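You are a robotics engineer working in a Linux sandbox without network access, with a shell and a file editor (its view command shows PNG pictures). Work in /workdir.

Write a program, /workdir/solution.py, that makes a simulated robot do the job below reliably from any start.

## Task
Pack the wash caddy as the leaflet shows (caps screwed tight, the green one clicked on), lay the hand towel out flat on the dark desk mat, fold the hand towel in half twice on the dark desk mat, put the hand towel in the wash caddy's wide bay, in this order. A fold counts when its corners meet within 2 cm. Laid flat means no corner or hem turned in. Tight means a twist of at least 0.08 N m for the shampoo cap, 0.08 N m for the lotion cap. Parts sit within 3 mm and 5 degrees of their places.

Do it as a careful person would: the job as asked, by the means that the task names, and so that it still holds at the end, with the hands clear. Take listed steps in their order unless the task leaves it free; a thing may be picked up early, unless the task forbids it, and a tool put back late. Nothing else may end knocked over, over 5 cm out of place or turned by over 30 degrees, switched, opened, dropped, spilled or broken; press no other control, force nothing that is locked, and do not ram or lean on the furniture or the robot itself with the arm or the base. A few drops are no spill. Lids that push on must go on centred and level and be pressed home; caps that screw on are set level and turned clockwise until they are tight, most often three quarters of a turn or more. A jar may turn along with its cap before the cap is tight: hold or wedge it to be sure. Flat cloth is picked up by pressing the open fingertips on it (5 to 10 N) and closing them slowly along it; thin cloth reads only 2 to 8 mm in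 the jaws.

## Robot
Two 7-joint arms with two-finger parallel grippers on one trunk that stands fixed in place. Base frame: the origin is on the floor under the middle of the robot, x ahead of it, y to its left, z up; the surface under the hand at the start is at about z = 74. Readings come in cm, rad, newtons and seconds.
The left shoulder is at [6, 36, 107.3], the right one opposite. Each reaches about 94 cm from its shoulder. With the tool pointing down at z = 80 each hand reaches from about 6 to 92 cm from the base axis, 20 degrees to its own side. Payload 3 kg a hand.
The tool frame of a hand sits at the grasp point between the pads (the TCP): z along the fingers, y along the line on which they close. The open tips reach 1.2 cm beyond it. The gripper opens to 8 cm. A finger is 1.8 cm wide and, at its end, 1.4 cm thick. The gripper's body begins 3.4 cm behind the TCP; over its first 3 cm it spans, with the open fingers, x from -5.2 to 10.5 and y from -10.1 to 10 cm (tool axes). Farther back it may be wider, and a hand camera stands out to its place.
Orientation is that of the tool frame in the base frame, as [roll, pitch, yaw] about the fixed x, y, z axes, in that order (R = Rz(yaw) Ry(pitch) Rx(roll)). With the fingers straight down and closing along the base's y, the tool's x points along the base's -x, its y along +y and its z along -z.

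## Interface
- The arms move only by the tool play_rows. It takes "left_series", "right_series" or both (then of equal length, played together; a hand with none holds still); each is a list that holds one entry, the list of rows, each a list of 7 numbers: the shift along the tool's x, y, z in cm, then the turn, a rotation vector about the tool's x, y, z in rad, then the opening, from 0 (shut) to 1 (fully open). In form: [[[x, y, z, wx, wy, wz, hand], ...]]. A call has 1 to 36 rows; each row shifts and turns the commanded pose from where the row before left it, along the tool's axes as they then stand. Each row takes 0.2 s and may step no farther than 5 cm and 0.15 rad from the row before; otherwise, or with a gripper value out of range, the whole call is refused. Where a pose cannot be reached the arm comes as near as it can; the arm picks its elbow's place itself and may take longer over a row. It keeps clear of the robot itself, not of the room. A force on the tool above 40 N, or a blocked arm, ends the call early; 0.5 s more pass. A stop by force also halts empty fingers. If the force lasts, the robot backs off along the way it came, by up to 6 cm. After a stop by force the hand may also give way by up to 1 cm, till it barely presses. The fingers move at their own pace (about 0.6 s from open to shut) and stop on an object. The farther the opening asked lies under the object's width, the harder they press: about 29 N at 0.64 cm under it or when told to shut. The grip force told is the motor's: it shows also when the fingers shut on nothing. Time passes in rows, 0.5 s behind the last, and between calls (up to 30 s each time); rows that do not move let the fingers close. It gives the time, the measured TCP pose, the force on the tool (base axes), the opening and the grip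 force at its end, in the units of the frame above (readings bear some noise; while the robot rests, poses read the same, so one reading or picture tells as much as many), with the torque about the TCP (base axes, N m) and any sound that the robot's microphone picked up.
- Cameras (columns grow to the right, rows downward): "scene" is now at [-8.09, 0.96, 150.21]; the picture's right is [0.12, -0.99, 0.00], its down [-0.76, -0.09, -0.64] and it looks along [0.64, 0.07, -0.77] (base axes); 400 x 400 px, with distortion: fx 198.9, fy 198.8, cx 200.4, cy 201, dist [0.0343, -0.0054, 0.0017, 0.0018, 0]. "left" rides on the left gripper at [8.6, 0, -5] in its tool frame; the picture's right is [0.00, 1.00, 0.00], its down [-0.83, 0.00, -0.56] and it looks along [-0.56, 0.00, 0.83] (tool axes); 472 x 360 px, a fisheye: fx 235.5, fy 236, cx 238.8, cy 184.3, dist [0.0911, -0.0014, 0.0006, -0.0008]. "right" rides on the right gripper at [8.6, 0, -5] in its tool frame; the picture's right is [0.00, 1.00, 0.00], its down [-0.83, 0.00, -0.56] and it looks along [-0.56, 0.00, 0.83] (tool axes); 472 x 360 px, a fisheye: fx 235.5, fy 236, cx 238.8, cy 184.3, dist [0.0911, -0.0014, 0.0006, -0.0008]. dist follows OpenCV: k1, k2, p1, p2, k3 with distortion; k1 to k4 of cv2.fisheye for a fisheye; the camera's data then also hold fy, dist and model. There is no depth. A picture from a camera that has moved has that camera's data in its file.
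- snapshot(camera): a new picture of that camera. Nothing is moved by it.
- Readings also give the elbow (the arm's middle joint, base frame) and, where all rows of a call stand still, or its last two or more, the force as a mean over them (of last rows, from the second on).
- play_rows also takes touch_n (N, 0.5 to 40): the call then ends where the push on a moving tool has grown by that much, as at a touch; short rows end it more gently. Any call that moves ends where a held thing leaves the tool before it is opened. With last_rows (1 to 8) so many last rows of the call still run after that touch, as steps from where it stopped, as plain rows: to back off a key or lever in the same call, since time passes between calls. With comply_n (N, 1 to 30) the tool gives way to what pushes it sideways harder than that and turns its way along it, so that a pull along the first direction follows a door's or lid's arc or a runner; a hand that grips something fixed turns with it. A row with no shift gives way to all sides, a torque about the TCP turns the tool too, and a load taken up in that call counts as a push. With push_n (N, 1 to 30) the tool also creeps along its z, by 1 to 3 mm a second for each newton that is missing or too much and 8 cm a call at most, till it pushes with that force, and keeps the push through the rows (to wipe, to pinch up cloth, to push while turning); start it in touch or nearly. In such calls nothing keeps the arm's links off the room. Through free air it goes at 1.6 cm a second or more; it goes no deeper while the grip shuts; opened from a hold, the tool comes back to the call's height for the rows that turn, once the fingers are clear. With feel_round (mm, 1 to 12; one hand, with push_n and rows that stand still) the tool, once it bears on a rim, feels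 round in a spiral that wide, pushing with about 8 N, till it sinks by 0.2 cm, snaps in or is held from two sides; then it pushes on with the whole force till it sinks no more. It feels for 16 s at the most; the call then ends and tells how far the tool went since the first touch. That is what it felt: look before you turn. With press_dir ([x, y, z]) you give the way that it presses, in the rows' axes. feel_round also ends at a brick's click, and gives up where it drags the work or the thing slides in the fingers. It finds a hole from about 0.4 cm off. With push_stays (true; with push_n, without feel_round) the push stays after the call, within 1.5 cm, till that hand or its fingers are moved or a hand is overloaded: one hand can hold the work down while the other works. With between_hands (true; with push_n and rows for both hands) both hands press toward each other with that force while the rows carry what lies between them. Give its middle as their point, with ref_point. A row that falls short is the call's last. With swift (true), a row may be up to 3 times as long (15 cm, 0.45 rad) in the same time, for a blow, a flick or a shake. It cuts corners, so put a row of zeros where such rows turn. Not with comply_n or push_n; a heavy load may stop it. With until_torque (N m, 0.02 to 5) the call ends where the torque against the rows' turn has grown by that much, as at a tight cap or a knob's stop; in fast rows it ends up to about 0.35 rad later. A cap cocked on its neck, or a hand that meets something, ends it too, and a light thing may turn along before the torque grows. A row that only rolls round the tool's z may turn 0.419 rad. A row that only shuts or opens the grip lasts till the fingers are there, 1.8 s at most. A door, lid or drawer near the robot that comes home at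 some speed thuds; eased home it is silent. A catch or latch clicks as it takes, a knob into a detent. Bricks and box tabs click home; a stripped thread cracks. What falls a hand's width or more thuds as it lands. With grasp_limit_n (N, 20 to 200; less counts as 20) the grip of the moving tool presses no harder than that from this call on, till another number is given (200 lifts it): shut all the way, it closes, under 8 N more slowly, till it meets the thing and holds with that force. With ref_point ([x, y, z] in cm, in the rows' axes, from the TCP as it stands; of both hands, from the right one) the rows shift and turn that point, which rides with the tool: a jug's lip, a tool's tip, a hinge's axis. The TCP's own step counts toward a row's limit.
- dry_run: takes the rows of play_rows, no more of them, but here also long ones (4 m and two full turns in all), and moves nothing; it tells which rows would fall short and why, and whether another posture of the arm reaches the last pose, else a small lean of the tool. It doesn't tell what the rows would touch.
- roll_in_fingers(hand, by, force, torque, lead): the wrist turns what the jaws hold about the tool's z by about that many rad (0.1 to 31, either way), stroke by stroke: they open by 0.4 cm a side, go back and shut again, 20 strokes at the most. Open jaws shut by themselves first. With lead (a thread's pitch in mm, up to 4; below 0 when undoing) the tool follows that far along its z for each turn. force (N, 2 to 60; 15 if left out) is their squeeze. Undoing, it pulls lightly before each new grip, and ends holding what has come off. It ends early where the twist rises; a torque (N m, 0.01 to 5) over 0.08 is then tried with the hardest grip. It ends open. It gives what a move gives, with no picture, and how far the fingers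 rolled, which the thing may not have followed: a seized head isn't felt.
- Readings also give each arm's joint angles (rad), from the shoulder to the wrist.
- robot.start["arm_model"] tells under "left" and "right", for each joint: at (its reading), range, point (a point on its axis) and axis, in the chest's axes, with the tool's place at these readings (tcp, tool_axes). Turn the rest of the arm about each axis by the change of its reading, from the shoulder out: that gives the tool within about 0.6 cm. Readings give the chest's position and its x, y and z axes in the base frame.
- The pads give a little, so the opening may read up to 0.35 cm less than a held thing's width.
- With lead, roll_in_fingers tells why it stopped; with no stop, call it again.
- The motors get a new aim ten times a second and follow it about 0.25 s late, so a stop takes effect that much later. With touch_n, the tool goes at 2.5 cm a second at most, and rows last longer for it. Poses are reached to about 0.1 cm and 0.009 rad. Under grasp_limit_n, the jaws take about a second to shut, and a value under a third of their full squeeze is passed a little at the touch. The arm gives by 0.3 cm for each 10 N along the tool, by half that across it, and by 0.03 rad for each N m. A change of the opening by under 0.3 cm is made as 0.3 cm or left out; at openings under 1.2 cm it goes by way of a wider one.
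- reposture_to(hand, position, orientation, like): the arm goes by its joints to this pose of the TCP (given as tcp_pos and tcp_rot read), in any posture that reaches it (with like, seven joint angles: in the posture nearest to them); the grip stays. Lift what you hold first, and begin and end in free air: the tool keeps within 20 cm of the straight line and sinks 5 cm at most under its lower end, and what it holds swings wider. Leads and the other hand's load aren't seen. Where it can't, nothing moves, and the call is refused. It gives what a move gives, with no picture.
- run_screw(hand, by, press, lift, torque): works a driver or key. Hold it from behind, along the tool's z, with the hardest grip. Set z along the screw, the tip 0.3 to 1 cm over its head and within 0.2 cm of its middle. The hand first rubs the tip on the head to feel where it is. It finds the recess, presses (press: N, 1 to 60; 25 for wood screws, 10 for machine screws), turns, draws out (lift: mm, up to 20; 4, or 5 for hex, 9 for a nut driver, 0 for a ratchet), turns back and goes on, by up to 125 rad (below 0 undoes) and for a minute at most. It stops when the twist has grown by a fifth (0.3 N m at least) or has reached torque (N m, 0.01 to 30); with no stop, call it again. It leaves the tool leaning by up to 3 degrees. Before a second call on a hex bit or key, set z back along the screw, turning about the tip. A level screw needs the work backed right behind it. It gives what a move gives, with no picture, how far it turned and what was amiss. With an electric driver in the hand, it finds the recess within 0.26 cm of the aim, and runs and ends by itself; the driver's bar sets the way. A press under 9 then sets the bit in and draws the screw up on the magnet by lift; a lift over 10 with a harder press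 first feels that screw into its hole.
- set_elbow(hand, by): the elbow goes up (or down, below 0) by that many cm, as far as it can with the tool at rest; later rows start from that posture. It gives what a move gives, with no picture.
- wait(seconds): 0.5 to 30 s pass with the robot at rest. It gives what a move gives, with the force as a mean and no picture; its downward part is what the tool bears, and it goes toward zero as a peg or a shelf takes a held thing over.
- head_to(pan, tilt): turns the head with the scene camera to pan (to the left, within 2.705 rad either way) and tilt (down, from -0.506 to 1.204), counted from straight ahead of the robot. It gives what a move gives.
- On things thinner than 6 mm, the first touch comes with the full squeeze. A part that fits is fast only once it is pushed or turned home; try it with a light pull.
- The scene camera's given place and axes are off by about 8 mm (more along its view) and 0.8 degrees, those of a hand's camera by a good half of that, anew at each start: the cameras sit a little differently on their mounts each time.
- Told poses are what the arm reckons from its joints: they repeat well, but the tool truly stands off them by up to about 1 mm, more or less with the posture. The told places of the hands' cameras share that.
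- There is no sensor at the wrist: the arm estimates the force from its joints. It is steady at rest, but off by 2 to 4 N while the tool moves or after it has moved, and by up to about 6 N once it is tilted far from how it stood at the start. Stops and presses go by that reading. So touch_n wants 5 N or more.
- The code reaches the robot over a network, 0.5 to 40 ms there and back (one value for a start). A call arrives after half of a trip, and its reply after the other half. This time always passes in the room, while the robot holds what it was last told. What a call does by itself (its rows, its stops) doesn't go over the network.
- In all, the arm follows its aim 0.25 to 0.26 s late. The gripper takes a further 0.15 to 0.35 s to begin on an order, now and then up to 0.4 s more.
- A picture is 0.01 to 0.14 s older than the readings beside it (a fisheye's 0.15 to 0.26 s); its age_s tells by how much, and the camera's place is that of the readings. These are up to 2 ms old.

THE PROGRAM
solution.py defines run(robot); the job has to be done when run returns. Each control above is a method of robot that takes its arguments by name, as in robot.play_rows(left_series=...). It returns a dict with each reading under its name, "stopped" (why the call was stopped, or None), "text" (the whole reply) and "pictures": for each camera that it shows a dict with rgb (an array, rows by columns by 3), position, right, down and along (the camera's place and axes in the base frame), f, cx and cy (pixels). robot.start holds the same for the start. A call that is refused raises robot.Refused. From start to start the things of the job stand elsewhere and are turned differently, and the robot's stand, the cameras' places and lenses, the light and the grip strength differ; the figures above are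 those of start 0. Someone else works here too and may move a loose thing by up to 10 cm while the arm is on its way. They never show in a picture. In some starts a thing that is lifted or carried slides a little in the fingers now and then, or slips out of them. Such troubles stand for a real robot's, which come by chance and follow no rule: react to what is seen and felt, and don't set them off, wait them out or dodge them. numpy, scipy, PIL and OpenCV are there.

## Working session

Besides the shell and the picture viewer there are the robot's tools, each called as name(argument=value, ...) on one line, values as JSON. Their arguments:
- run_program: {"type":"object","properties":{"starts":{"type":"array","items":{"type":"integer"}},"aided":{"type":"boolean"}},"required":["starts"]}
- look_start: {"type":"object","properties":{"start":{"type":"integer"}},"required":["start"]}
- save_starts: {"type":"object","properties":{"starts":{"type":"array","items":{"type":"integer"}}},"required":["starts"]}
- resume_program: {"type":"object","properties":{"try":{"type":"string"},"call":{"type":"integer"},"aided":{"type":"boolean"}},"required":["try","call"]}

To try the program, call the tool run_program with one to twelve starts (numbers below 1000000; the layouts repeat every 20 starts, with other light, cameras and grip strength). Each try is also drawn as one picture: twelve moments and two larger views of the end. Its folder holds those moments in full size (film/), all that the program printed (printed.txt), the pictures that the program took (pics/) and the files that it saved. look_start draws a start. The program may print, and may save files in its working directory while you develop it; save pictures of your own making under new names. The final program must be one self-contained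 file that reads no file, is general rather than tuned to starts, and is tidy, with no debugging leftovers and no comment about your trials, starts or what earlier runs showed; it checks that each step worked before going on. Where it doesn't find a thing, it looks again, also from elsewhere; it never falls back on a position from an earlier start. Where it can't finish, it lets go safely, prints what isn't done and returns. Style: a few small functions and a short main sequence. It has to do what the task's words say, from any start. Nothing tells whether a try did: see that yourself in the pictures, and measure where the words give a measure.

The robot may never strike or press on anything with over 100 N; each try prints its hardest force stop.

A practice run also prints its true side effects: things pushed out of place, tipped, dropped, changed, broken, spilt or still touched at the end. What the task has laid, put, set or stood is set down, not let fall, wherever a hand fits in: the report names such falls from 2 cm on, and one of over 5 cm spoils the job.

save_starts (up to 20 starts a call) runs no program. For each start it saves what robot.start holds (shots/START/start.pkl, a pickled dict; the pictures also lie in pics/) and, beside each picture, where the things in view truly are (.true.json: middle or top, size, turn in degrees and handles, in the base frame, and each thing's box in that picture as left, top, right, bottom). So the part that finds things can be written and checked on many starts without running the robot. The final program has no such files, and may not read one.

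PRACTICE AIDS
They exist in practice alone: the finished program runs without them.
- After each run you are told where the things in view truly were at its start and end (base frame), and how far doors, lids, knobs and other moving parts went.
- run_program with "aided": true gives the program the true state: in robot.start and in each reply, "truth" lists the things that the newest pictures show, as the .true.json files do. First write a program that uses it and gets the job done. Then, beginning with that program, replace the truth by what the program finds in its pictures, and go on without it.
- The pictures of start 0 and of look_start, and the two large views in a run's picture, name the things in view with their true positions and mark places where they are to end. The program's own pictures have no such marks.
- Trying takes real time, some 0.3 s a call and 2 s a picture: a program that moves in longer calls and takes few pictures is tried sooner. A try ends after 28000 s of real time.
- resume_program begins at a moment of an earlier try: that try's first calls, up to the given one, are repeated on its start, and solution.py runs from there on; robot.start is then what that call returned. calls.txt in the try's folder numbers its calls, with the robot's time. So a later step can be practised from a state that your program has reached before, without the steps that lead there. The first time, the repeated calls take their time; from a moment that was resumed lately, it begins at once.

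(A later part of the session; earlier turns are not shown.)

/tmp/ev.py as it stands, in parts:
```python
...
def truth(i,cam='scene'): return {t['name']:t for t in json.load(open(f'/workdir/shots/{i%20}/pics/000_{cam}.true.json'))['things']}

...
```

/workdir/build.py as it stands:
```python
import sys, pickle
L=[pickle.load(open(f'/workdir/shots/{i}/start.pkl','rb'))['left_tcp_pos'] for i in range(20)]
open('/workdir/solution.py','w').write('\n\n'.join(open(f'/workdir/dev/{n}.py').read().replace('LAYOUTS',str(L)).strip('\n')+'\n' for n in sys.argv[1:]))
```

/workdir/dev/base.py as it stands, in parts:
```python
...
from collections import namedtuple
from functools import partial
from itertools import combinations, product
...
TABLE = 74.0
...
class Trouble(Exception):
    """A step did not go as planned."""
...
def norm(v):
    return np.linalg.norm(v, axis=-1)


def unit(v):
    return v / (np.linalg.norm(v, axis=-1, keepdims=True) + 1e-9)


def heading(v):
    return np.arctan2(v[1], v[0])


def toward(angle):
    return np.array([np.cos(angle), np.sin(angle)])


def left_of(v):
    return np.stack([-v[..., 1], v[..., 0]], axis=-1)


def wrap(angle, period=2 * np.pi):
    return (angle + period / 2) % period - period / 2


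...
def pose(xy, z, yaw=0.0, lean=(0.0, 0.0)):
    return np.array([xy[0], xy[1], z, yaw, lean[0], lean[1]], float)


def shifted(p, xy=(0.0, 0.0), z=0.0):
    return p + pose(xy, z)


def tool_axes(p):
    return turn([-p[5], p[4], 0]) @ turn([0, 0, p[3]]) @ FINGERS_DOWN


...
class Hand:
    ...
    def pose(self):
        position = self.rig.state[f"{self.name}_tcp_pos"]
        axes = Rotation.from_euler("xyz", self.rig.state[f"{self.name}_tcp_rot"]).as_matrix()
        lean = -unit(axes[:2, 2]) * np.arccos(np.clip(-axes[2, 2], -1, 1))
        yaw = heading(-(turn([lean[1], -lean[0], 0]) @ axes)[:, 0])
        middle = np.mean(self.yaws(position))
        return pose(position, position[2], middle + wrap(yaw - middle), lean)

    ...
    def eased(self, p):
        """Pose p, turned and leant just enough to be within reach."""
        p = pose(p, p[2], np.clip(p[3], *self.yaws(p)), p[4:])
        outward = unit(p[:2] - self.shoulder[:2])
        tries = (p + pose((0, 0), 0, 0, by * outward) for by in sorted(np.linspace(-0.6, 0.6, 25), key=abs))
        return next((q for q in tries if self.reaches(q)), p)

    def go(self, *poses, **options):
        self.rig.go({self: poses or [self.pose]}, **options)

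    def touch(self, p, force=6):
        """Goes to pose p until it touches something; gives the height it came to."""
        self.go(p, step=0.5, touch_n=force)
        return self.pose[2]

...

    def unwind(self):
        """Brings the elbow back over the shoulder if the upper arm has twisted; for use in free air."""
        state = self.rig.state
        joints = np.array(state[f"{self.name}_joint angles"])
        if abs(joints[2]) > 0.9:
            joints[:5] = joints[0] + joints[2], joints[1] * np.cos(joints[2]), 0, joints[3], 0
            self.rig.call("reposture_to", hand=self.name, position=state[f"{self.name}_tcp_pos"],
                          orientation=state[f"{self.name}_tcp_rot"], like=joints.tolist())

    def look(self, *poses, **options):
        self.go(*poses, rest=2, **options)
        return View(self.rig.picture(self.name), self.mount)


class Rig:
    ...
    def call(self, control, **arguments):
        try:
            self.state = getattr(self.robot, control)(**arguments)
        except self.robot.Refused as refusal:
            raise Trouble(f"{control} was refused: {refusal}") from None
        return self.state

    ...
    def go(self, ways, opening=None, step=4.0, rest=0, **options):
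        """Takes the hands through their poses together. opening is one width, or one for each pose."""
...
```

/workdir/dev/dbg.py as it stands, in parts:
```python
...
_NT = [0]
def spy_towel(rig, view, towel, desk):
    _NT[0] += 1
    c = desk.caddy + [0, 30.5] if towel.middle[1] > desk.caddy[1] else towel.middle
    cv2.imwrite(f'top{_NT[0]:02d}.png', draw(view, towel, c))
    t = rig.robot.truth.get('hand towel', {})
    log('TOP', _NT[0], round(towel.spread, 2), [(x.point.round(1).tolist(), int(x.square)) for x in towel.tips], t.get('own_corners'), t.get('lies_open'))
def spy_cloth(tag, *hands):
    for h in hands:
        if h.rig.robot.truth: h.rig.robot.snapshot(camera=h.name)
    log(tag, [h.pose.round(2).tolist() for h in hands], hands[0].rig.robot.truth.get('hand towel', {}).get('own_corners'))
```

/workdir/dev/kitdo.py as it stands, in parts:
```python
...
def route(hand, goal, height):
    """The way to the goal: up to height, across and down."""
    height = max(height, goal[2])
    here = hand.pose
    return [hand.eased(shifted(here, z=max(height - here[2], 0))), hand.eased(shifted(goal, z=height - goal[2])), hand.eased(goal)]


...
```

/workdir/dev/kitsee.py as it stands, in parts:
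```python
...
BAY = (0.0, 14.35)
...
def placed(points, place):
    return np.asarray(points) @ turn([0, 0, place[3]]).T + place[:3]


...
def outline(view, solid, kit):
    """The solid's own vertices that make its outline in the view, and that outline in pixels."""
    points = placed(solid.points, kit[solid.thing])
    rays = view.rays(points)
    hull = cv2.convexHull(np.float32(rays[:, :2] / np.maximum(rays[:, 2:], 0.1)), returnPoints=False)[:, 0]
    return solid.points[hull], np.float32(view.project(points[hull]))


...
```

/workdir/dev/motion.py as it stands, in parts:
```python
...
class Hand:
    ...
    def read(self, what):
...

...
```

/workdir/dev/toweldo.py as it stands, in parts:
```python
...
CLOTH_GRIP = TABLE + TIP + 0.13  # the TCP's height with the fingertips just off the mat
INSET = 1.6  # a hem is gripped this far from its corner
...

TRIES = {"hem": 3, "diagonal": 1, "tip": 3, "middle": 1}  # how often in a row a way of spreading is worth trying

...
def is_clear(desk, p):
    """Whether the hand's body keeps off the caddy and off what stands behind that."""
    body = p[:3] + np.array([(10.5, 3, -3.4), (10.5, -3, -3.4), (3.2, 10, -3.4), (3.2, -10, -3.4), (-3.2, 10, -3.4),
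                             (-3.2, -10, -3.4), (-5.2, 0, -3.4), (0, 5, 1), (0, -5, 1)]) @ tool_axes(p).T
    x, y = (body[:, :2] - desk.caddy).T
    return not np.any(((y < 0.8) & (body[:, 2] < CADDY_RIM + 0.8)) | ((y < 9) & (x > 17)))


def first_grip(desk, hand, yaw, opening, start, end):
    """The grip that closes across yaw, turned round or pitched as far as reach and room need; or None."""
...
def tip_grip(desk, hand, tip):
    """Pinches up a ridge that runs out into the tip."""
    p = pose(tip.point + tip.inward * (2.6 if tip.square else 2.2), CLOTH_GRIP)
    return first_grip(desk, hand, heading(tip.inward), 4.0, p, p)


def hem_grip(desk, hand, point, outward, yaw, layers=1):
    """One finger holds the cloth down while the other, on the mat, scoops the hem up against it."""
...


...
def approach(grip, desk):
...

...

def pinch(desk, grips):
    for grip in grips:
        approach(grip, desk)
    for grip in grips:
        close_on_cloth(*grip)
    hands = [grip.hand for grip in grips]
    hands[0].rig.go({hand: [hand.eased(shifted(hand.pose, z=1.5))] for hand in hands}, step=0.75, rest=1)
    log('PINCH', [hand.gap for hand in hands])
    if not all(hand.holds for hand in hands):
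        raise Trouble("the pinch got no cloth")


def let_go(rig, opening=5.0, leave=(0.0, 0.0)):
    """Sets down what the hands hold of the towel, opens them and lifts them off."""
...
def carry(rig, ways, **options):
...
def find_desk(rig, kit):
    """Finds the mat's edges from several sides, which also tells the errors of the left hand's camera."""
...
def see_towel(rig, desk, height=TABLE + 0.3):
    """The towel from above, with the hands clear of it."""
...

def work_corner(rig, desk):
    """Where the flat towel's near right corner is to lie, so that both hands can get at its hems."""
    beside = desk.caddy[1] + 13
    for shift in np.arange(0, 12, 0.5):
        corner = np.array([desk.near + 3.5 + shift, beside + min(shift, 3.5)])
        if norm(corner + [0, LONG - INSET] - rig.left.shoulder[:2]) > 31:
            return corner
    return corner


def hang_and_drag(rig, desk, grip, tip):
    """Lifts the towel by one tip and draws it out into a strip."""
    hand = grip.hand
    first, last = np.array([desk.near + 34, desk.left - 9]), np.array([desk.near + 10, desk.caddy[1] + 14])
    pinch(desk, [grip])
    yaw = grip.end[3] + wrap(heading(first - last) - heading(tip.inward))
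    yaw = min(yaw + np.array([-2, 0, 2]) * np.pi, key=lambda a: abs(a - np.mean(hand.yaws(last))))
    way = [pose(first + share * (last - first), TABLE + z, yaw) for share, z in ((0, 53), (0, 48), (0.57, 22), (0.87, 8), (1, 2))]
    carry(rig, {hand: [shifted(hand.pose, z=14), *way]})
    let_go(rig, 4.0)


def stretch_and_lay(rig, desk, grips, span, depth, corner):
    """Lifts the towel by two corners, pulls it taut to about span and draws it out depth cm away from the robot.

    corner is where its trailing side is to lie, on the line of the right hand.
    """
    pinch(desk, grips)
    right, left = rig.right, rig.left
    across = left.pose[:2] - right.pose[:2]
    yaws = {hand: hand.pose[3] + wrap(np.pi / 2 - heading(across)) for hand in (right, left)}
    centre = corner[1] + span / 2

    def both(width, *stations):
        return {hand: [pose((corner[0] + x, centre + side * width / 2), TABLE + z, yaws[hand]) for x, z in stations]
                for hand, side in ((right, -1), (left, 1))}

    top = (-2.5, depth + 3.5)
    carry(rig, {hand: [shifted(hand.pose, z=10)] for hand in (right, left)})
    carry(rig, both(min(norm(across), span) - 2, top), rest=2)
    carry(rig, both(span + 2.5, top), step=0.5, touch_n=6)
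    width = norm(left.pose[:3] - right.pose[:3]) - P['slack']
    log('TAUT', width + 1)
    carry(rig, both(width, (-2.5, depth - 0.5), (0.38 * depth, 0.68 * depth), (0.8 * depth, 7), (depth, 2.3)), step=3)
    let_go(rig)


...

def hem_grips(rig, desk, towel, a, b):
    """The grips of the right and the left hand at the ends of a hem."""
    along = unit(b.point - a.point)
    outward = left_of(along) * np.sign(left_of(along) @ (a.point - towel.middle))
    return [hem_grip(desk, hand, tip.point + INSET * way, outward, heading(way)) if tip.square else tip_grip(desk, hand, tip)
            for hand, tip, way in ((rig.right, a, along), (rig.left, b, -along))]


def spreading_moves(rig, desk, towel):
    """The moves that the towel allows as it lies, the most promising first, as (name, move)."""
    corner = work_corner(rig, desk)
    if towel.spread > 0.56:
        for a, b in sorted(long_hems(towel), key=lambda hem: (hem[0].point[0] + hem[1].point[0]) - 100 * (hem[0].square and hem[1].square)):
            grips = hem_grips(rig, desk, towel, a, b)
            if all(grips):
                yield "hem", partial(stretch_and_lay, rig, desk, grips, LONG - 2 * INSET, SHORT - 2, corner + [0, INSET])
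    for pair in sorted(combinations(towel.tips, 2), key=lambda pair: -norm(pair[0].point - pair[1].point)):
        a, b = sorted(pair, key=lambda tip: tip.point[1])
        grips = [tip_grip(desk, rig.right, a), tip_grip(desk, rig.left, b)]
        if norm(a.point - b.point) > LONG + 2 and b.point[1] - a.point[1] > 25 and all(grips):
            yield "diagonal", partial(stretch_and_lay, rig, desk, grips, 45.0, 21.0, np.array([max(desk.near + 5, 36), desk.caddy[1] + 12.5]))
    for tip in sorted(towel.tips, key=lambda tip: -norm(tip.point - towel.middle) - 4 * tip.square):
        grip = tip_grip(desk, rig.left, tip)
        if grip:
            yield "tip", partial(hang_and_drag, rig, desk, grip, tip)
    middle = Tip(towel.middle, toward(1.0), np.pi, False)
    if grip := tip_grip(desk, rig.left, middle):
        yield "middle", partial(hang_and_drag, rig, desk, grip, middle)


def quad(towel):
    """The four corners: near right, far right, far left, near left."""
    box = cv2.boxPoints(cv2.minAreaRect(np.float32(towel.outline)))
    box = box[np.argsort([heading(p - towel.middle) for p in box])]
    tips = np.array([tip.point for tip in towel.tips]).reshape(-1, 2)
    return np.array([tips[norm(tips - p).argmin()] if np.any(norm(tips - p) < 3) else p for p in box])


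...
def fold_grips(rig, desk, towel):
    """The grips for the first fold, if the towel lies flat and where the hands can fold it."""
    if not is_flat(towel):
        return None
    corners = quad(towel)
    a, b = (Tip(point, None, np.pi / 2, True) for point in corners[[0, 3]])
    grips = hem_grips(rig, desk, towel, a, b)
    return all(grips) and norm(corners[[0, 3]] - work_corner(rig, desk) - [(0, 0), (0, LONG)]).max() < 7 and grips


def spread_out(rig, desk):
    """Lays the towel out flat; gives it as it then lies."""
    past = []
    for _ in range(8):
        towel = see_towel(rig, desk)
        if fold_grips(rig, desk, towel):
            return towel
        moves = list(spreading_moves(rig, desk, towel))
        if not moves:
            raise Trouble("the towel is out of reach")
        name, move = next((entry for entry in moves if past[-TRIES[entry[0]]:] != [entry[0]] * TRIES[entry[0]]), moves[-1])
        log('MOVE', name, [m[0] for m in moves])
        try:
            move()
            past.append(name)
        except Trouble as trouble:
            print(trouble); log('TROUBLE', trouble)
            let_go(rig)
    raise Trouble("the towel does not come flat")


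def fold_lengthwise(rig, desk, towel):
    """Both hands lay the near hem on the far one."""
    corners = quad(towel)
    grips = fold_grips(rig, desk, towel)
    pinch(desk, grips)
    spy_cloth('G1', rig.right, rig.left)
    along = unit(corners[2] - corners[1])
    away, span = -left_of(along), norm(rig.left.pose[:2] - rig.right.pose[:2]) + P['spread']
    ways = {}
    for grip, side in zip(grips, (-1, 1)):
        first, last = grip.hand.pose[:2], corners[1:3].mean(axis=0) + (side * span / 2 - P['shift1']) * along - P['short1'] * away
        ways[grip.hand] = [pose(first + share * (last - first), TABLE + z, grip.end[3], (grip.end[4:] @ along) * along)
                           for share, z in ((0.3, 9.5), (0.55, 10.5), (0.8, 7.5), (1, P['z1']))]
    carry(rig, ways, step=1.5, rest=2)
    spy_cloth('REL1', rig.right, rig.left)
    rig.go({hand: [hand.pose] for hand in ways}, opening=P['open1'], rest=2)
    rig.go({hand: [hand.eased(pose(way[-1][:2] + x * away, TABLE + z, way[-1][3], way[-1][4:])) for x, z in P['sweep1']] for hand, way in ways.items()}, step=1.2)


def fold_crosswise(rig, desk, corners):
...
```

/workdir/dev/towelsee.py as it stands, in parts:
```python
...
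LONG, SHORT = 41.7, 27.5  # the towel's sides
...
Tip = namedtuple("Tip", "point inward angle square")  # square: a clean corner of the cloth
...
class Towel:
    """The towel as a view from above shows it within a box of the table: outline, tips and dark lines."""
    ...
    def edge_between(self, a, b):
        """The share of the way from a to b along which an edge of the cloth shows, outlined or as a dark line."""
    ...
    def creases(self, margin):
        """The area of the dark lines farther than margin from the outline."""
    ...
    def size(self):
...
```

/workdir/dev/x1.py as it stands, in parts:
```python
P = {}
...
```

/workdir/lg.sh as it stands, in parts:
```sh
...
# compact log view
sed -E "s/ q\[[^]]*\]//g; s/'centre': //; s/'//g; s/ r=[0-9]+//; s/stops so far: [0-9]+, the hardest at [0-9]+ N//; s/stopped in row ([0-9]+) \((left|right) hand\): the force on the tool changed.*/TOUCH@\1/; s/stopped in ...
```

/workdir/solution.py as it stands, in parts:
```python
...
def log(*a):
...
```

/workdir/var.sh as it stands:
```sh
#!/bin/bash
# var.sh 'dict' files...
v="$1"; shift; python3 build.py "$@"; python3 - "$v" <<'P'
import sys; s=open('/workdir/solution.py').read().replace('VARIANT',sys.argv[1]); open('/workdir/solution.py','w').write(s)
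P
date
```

```bash
cd /workdir; grep -B2 "reposture" runs/018*/log.txt | grep -v "snap\|^--" | sed -E "s/ r=[0-9]+//; s/ F\[[^]]*\]//g; s/, /,/g; s/runs.018_start//; s/.log.txt//; s/'position.*'like'//; s/stops so far.*//" | cut -c1-170; grep "#83" runs/018_start6/log.txt | cut -c250-; grep -n "q\[2\.\|q\[1\.[5-9]" runs/018_start6/log.txt | head -3 | sed -E "s/ r=[0-9]+//; s/ F\[[^]]*\]//g; s/, /,/g" | cut -c1-200
```

```text
0-  #82 t=216.1   l:p[60.75,40.17,106.06] g8.01 q[0.8,0.5,-1.1,1.7,0.3,1.6,-0.3]
0:  #84 t=218.7 reposture_to {: [-0.24,0.22,0.0,1.71,0.0,1.6,-0.32]} l:p[60.75,40.22,106.11] g8.01 q[-0.1,0.3,0.0,1.7,-0.0,1.6,-0.1]
13-  #64 t=159.5   l:p[50.77,30.0,106.09] g8.0 q[1.0,-0.1,-0.9,2.1,-0.0,1.5,0.1]
13:  #66 t=161.8 reposture_to {: [0.13,-0.05,0.0,2.1,0.0,1.46,0.14]} l:p[50.8,30.03,106.08] g8.0 q[0.3,-0.0,-0.2,2.1,0.0,1.5,0.1]
13-  #94 t=239.9   l:p[50.84,29.94,106.03] g7.95 q[1.6,0.6,-1.7,2.1,0.5,1.6,-0.3]
13:  #96 t=244.1 reposture_to {: [-0.1,-0.1,0.0,2.07,0.0,1.63,-0.35]} l:p[50.82,29.96,106.03] g7.95 q[-0.1,-0.0,0.2,2.1,0.0,1.5,0.1]
18-  #87 t=223.8   l:p[60.74,25.1,105.98] g7.99 q[1.0,0.4,-1.0,1.7,0.4,1.6,-0.1]
18:  #89 t=226.2 reposture_to {: [0.02,0.24,0.0,1.68,0.0,1.61,-0.07]} l:p[60.73,25.12,105.95] g7.99 q[0.2,0.3,-0.1,1.7,0.1,1.6,0.1]
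18-  #107 t=268.1   l:p[60.72,25.18,106.04] g7.99 q[1.0,0.4,-1.0,1.7,0.4,1.6,-0.1]
18:  #109 t=270.5 reposture_to {: [0.01,0.24,0.0,1.68,0.0,1.62,-0.08]} l:p[60.71,25.18,106.07] g7.99 q[0.2,0.3,-0.1,1.7,0.1,1.6,0.1]
2-  #78 t=186.2   l:p[60.86,35.23,106.03] g7.96 q[1.0,0.5,-1.2,1.7,0.4,1.6,-0.3]
2:  #80 t=188.8 reposture_to {: [-0.2,0.19,0.0,1.7,0.0,1.63,-0.3]} l:p[60.84,35.3,106.04] g7.96 q[0.1,0.2,-0.1,1.7,0.0,1.5,-0.0]
3-  #78 t=188.5   l:p[60.79,19.85,106.01] g8.0 q[1.0,0.5,-0.9,1.6,0.4,1.6,0.0]
3:  #80 t=190.7 reposture_to {: [0.08,0.28,0.0,1.61,0.0,1.64,0.01]} l:p[60.74,19.82,106.02] g8.0 q[0.3,0.3,-0.1,1.6,0.1,1.6,0.2]
4-  #78 t=209.6   l:p[55.6,30.04,106.05] g8.0 q[2.3,-0.2,-2.1,1.9,-0.1,1.5,0.2]
4:  #80 t=214.0 reposture_to {: [0.16,0.09,0.0,1.93,0.0,1.5,0.2]} l:p[55.58,30.02,106.05] g8.0 q[0.2,0.1,-0.1,1.9,0.0,1.5,0.1]
6-  #60 t=148.0   l:p[50.5,20.17,105.99] g8.0 q[2.2,-0.0,-1.9,2.0,0.1,1.4,0.3]
6:  #62 t=152.0 reposture_to {: [0.3,0.01,0.0,2.05,0.0,1.45,0.27]} l:p[50.5,20.2,105.96] g8.0 q[2.3,-0.0,-2.0,2.0,0.1,1.4,0.3]
6-  #81 t=195.9   l:p[50.49,20.01,105.92] g7.97 q[2.4,-0.0,-2.1,2.1,0.1,1.4,0.3] 
6:  #83 t=200.1 reposture_to {: [0.3,0.0,0.0,2.05,0.0,1.44,0.27]} l:p[50.52,20.02,105.97] g7.97 q[2.4,-0.0,-2.1,2.1,0.1,1.4,0.3] 
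7-  #81 t=195.6   l:p[55.79,19.96,105.86] g8.0 q[1.4,0.5,-1.3,1.8,0.5,1.6,-0.1] 
7:  #83 t=198.5 reposture_to {: [0.09,0.12,0.0,1.82,0.0,1.61,-0.05]} l:p[55.79,19.98,105.87] g8.0 q[0.3,0.2,-0.1,1.8,0.1,1.5,0.2] 
8-  #78 t=192.4   l:p[60.59,29.82,105.93] g7.99 q[1.1,0.6,-1.3,1.7,0.5,1.7,-0.3]
8:GIVE UP reposture_to was refused: it found no way there; nothing moved
9-  #71 t=189.4   l:p[50.37,35.51,106.03] g7.98 q[2.0,0.2,-2.0,2.1,0.1,1.5,-0.1]
9:  #73 t=193.5 reposture_to {: [-0.04,-0.07,0.0,2.13,0.0,1.47,-0.12]} l:p[50.37,35.47,106.06] g7.98 q[0.1,-0.1,-0.1,2.1,0.0,1.5,0.0]
9-  #109 t=287.1   l:p[50.33,35.49,105.95] g7.98 q[2.0,0.1,-2.1,2.1,0.1,1.5,-0.1]
9:  #111 t=291.3 reposture_to {: [-0.03,-0.07,0.0,2.13,0.0,1.46,-0.09]} l:p[50.35,35.5,105.94] g7.98 q[-0.0,-0.1,0.0,2.1,0.0,1.5,0.0]
s so far: 1, the hardest at 40 N
59:  #45 t=112.4   l:p[58.52,47.13,80.42] g3.97 q[2.0,-0.7,-2.3,2.2,-0.9,0.7,-1.5]
63:  #49 t=122.2  {'touch_n': 5} l:p[58.6,47.02,75.29] g3.97 q[2.1,-0.8,-2.4,2.1,-1.0,0.6,-1.4]
64:  #50 t=123.3   l:p[58.59,47.03,75.3] g3.97 q[2.1,-0.8,-2.4,2.1,-1.0,0.6,-1.4]
```

```bash
cd /workdir
python3 - <<'E'
import re
p='dev/base.py'; s=open(p).read()
a=s.index('    def unwind(self):'); b=s.index('    def look(self')
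s=s[:a]+'''    def unwind(self):
        """Brings the elbow back over the shoulder if the upper arm has twisted; for use in free air."""
        for radius, height in ((57, 36), (60, 32), (55, 28)):
            if abs(self.rig.state[f"{self.name}_joint angles"][2]) < 0.9:
                return
            way = unit(self.pose[:2] - self.shoulder[:2])
            with suppress(Trouble):
                self.rig.call("reposture_to", hand=self.name, position=[*(self.shoulder[:2] + radius * way).tolist(), TABLE + height],
                              orientation=[np.pi, 0.0, np.pi], like=[float(heading(way)), 0.3, 0.0, 1.8, 0.0, 1.1, 0.0])

'''+s[b:]
s=s.replace('from functools import partial','from contextlib import suppress\nfrom functools import partial')
open(p,'w').write(s)

p='dev/toweldo.py'; s=open(p).read()
s=s.replace('''TRIES = {"hem": 3, "diagonal": 1, "tip": 3, "middle": 1}''','''TRIES = {"hem": 3, "diagonal": 1, "faint hem": 1, "tip": 3, "middle": 1}''')
s=s.replace('''((y < 9) & (x > 17)))''','''((y < 10.5) & (x > 16)))''')
s=s.replace('''    return first_grip(desk, hand, heading(tip.inward), 4.0, p, p)
''','''    return next(filter(None, (first_grip(desk, hand, heading(tip.inward) + by, 4.0, p, p) for by in (0, 0.3, -0.3, 0.6, -0.6))), None)
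''')
a=s.index('def work_corner'); b=s.index('def hang_and_drag')
s=s[:a]+'''def work_line(rig, desk):
    """Where the flat towel's near right corner is to lie, and the way its near hem runs, so that both hands get at it."""
    for skew in np.arange(0, 0.25, 0.01):
        corner, along = np.array([desk.near + 3.5, desk.caddy[1] + 13 + 20 * skew]), toward(np.pi / 2 - skew)
        if norm(corner + (LONG - INSET) * along - rig.left.shoulder[:2]) > 31:
            break
    return corner, along


'''+s[b:]
a=s.index('def stretch_and_lay'); b=s.index('def hem_grips')
s=s[:a]+'''def stretch_and_lay(rig, desk, grips, span, depth, start, along):
    """Lifts the towel by two corners, pulls it taut to about span and draws it out depth cm away from the robot.

    Its trailing side is to lie on the line that runs from start, below the right hand, along.
    """
    pinch(desk, grips)
    right, left = rig.right, rig.left
    across = left.pose[:2] - right.pose[:2]
    yaws = {hand: hand.pose[3] + wrap(heading(along) - heading(across)) for hand in (right, left)}

    def both(width, *stations):
        return {hand: [pose(start + (span + side * width) / 2 * along - x * left_of(along), TABLE + z, yaws[hand]) for x, z in stations]
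                for hand, side in ((right, -1), (left, 1))}

    top = (-2.5, depth + 3.5)
    carry(rig, {hand: [shifted(hand.pose, z=10)] for hand in (right, left)})
    carry(rig, both(min(norm(across), span) - 2, top), rest=2)
    carry(rig, both(span + 2.5, top), step=0.5, touch_n=6)
    width = norm(left.pose[:3] - right.pose[:3]) - P['slack']
    log('TAUT', width + 1)
    carry(rig, both(width, (-2.5, depth - 0.5), (0.38 * depth, 0.68 * depth), (0.8 * depth, 7), (depth, 2.3)), step=3)
    let_go(rig)


def long_hems(towel):
    """The pairs of tips, right one first, between which a long hem may lie, with the share of it that shows."""
    for pair in combinations(towel.tips, 2):
        a, b = sorted(pair, key=lambda tip: tip.point[1])
        if towel.spread > 0.5 and 34 < norm(a.point - b.point) < LONG + 3 and (a.square or b.square):
            yield a, b, towel.edge_between(a.point, b.point)


'''+s[b:]
a=s.index('def spreading_moves'); b=s.index('def quad')
s=s[:a]+'''def hem_moves(rig, desk, towel, name, least):
    """Lays the towel anew by a long hem of which at least that share shows; clean and near ones first."""
    corner, along = work_line(rig, desk)
    hems = [(min(shows, 0.75) + a.square * b.square / 10 - (a.point + b.point)[0] / 2000, a, b) for a, b, shows in long_hems(towel) if shows > least]
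    for _, a, b in sorted(hems, key=lambda hem: -hem[0]):
        grips = hem_grips(rig, desk, towel, a, b)
        if all(grips):
            yield name, partial(stretch_and_lay, rig, desk, grips, LONG - 2 * INSET, SHORT - 2, corner + INSET * along, along)


def diagonal_moves(rig, desk, towel):
    """Stretches a strip by its ends, which lays two flaps open."""
    start = np.array([desk.near + 3, desk.caddy[1] + 12.5])
    along = unit(np.array([max(start[0] + 2, 36), start[1] + 45]) - start)
    for pair in sorted(combinations(towel.tips, 2), key=lambda pair: -norm(pair[0].point - pair[1].point)):
        a, b = sorted(pair, key=lambda tip: tip.point[1])
        grips = [tip_grip(desk, rig.right, a), tip_grip(desk, rig.left, b)]
        if norm(a.point - b.point) > LONG + 2 and b.point[1] - a.point[1] > 25 and all(grips):
            yield "diagonal", partial(stretch_and_lay, rig, desk, grips, 45.0, 21.0, start, along)


def hanging_moves(rig, desk, towel, stale):
    """Hangs the towel by a tip that stands far out, though not by one just let go at the stale places."""
    def promise(tip):
        return norm(tip.point - towel.middle) + tip.square - 30 * any(norm(tip.point - place) < 7 for place in stale)

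    middle = Tip(towel.middle, toward(1.0), np.pi, False)
    for tip in [*sorted(towel.tips, key=promise, reverse=True), middle]:
        if grip := tip_grip(desk, rig.left, tip):
            yield "middle" if tip is middle else "tip", partial(hang_and_drag, rig, desk, grip, tip)


'''+s[b:]
s=s.replace('''    return all(grips) and norm(corners[[0, 3]] - work_corner(rig, desk) - [(0, 0), (0, LONG)]).max() < 7 and grips''','''    corner, along = work_line(rig, desk)
    return all(grips) and norm(corners[[0, 3]] - [corner, corner + LONG * along]).max() < 7 and grips''')
a=s.index('def spread_out'); 
s=s[:a]+'''def spread_out(rig, desk):
    """Lays the towel out flat; gives it as it then lies."""
    past, stale = [], []
    for _ in range(10):
        towel = see_towel(rig, desk)
        if fold_grips(rig, desk, towel) and past[-P['lays']:] == ['hem'] * P['lays']:
            return towel
        moves = [*hem_moves(rig, desk, towel, "hem", 0.75), *diagonal_moves(rig, desk, towel),
                 *hem_moves(rig, desk, towel, "faint hem", 0.42), *hanging_moves(rig, desk, towel, stale)]
        if not moves:
            raise Trouble("the towel is out of reach")
        name, move = next((entry for entry in moves if past[-TRIES[entry[0]]:] != [entry[0]] * TRIES[entry[0]]), moves[-1])
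        log('MOVE', name, [m[0] for m in moves])
        try:
            move()
            past.append(name.split()[-1] if P['lays'] and name == 'faint hem' and 0 else name)
            stale = [hand.pose[:2] for hand in (rig.left, rig.right)]
        except Trouble as trouble:
            print(trouble); log('TROUBLE', trouble)
            let_go(rig)
    raise Trouble("the towel does not come flat")


def fold_lengthwise(rig, desk, towel):
    """Both hands lay the near hem on the far one."""
    corners = quad(towel)
    grips = fold_grips(rig, desk, towel)
    along = unit(corners[2] - corners[1])
    away = -left_of(along)
    if P['dab']:
        for grip in grips:
            approach(grip, desk)
            p = shifted(grip.start, -3.2 * away)
            grip.hand.go(shifted(p, z=2)); grip.hand.touch(shifted(p, z=-0.5), 5); grip.hand.go(rest=3, push_n=8); grip.hand.go(shifted(p, z=2), shifted(grip.start, z=2))
        spy_cloth('DAB', rig.right, rig.left)
    pinch(desk, grips, not P['dab'])
    spy_cloth('G1', rig.right, rig.left)
    span = norm(rig.left.pose[:2] - rig.right.pose[:2]) + P['spread']
    ways = {}
    for grip, side in zip(grips, (-1, 1)):
        first, last = grip.hand.pose[:2], corners[1:3].mean(axis=0) + (side * span / 2 - P['shift1']) * along - P['short1'] * away
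        ways[grip.hand] = [pose(first + share * (last - first), TABLE + z, grip.end[3], (grip.end[4:] @ along) * along + lean * away)
                           for share, z, lean in ((0.3, 9.5, 0), (0.55, 10.5, P['lean1'] / 2), (0.8, 7.5, P['lean1']), (1, P['z1'], P['lean1']))]
    carry(rig, ways, step=1.5, rest=2)
    spy_cloth('REL1', rig.right, rig.left)
    let_go(rig, P['open1'])


def end_point(towel, corners, end, depth):
    """The point of the strip's right (0) or left (3) end that lies depth from its closed side."""
    across = left_of(unit(corners[0] - corners[3]))
    offsets = towel.outline - corners[end]
    return towel.outline[(np.abs(offsets @ across - depth) < 1.5) & (norm(offsets) < depth + 6)].mean(axis=0)


def fold_crosswise(rig, desk, towel):
    """The left hand lays the left end on the right one."""
    corners = quad(towel)
    start, goal = (end_point(towel, corners, end, P['in2']) for end in (3, 0))
    way = unit(goal - start)
    log('ENDS', start, goal, corners)
    grip = hem_grip(desk, rig.left, start, -way, heading(left_of(way)), 2)
    if not grip:
        raise Trouble("the towel's end is out of reach")
    pinch(desk, [grip])
    spy_cloth('G2', rig.left)
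    first, last = rig.left.pose[:2], goal - P['short2'] * way - P['lat2'] * left_of(way)
    carry(rig, {rig.left: [pose(first + share * (last - first), TABLE + z, grip.end[3], lean * way) for share, z, lean in
                           ((0.35, 13.5, 0.6), (0.6, 14.5, 1.0), (0.87, 10.5, 1.0), (1, P['z2'], P['lean2']))]}, step=1.5, rest=2)
    spy_cloth('REL2', rig.left)
    let_go(rig, 7.0, 2 * way)


def is_folded(towel, size):
    log('FOLDED?', towel.size(), towel.spread, towel.creases(2.2))
    return np.all(np.abs(towel.size() - size) < 2.5) and towel.creases(2.2) < 12


def put_in_bay(rig, desk, kit, towel):
    """The left hand pinches up a ridge near the packet's closed end, draws the packet out in the bay and spreads the ridge."""
    hand, corners, opening = rig.left, quad(towel), P['o3']
    end, other = corners[2:].mean(axis=0), corners[:2].mean(axis=0)
    way = unit(end - other)
    heel = end - (P['d3'] + opening) * way - P['lat3'] * left_of(way)
    grip = first_grip(desk, hand, heading(left_of(way)), opening, pose(heel + opening / 2 * way, CLOTH_GRIP), pose(heel + 0.3 * way, CLOTH_GRIP))
    if not grip:
        raise Trouble("the packet is out of reach")
    pinch(desk, [grip])
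    spy_cloth('G3', hand)
    bay, along = placed([*BAY, 0], kit["caddy"])[:2], toward(kit["caddy"][3])
    here, yaw = hand.pose, grip.end[3] + wrap(heading(along) - heading(way))
    last = bay + (11.5 - P['d3'] - opening + 0.8) * along - (P['lat3'] - 0.5) * left_of(along)
    carry(rig, {hand: [pose(here[:2] - s * way, TABLE + z, here[3]) for s, z in ((2, 8.5), (6, 15.5), (7, 24))]}, step=2)
    carry(rig, {hand: [pose(last - P['drag'] * along, TABLE + 24, yaw)]}, step=2.5, rest=2)
    spy_cloth('H3', hand)
    carry(rig, {hand: [pose(last - share * P['drag'] * along, TABLE + z, yaw) for share, z in P['path3']]}, step=1.3)
    hand.touch(hand.eased(pose(last, TABLE + 2.6, yaw)), 8)
    push = {"push_n": 8, "press_dir": (-tool_axes(hand.pose)[2]).tolist()}
    hand.go(rest=6, **push)
    spy_cloth('REL3', hand)
    widths, here = np.linspace(hand.gap, opening, 12), hand.pose
    hand.go(*(shifted(here, (width - widths[0]) / 2 * along) for width in widths), opening=widths, rest=2, **push)
    hand.go(hand.eased(shifted(hand.pose, z=6)), step=2)


def stow_towel(rig, kit):
    desk = find_desk(rig, kit)
    log('DESK', desk, rig.left.mount.round(3).tolist())
    towel = spread_out(rig, desk)
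    fold_lengthwise(rig, desk, towel)
    towel = see_towel(rig, desk, TABLE + 0.7)
    is_folded(towel, (SHORT / 2, LONG))
    fold_crosswise(rig, desk, towel)
    towel = see_towel(rig, desk, TABLE + 1.2)
    is_folded(towel, (SHORT / 2, LONG / 2))
    put_in_bay(rig, desk, kit, towel)
    bay = placed([*BAY, 0], kit["caddy"])[:2]
    view = rig.left.look(*route(rig.left, pose(bay, TABLE + 22, -1.2, 0.3 * toward(-1.2)), 0), opening=8)
    spy_towel(rig, view, Towel(view, bay - 18, bay + 18, TABLE + 2), desk)
'''
s=s.replace('''def pinch(desk, grips):
    for grip in grips:
        approach(grip, desk)''','''def pinch(desk, grips, come=True):
    for grip in grips * come:
        approach(grip, desk)''')
s=s.replace("past.append(name.split()[-1] if P['lays'] and name == 'faint hem' and 0 else name)","past.append(name)")
s=s.replace("past[-P['lays']:] == ['hem'] * P['lays']","all('hem' in m for m in past[-P['lays']:])")
open(p,'w').write(s)
E
grep -n "def close_on_cloth" -A16 dev/toweldo.py
```

```text
59:def close_on_cloth(hand, start, end, opening):
60-    """Presses the open fingertips on the cloth and closes them slowly along it."""
61-    lowest = shifted(start, z=0.9 * norm(start[4:]) * np.all(start == end) - 0.5 * np.any(start != end))
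62-    astride = hand.touch(lowest, 5) < lowest[2] + 0.12 and np.all(start == end)  # both fingers are beside a narrow tip
63-    push = {} if astride else {"push_n": 7, "press_dir": (-tool_axes(start)[2]).tolist()}
64-    hand.go(rest=2, **push)
65-    start, end = hand.pose, hand.pose + end - start
66-    for _ in range(3):
67-        shares = np.minimum(np.arange(1.1 - hand.gap / opening, 1.35, 0.1), 1)
68-        try:
69-            return hand.go(*(start + share * (end - start) for share in shares), opening=opening * (1 - shares), **push)
70-        except Trouble as trouble:
71-            log('SNAG', trouble)
72-    raise Trouble("the fingertips catch on the mat")
73-
74-
75-def pinch(desk, grips, come=True):
```

```bash
cd /workdir; python3 - <<'E'
p='dev/toweldo.py'; s=open(p).read()
s=s.replace('''{"push_n": 7, "press_dir": (-tool_axes(start)[2]).tolist()}
    hand.go(rest=2, **push)''','''{"push_n": max(7, 1.25 * opening), "press_dir": (-tool_axes(start)[2]).tolist()}
    hand.go(rest=2, **push)''')
s=s.replace("shares = np.minimum(np.arange(1.1 - hand.gap / opening, 1.35, 0.1), 1)","shares = np.minimum(np.arange(opening - hand.gap + 0.5, opening + 1.75, 0.5) / opening, 1)")
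s=s.replace("pose(heel + 0.3 * way, CLOTH_GRIP)","pose(heel + 0.5 * way, CLOTH_GRIP)")
open(p,'w').write(s)
p='dev/dbg.py'; s=open(p).read()
s=s.replace("    log('TOP', _NT[0]","    log('LEAF', rig.robot.truth.get('wash caddy leaflet', {}).get('centre'), rig.robot.truth.get('wash caddy', {}).get('centre'))\n    log('TOP', _NT[0]")
open(p,'w').write(s)
E
./var.sh "{'base':dict(slack=.4,lays=1,dab=1,lean1=0,spread=0.3,shift1=.8,short1=3.6,z1=3.0,open1=5,in2=9.3,short2=3.4,lat2=0.5,z2=5,lean2=.55,o3=8,d3=2.5,lat3=0,drag=12,path3=((1,17),(.6,12),(.25,8),(0,5.5)),aside=.2), 1:dict(spread=-1),2:dict(spread=-1,lean1=.4),3:dict(lean1=.4),4:dict(dab=0,lays=2),7:dict(dab=0,lays=2,spread=-1),9:dict(dab=0,lays=2,lean1=.4),18:dict(dab=0,lays=2,spread=-1,lean1=.4),19:dict(spread=-1),13:dict(lean1=.4,spread=-1)}" base dbg kitsee kitdo towelsee toweldo mt; python3 -m py_compile solution.py
```

```text
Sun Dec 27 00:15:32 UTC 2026
```

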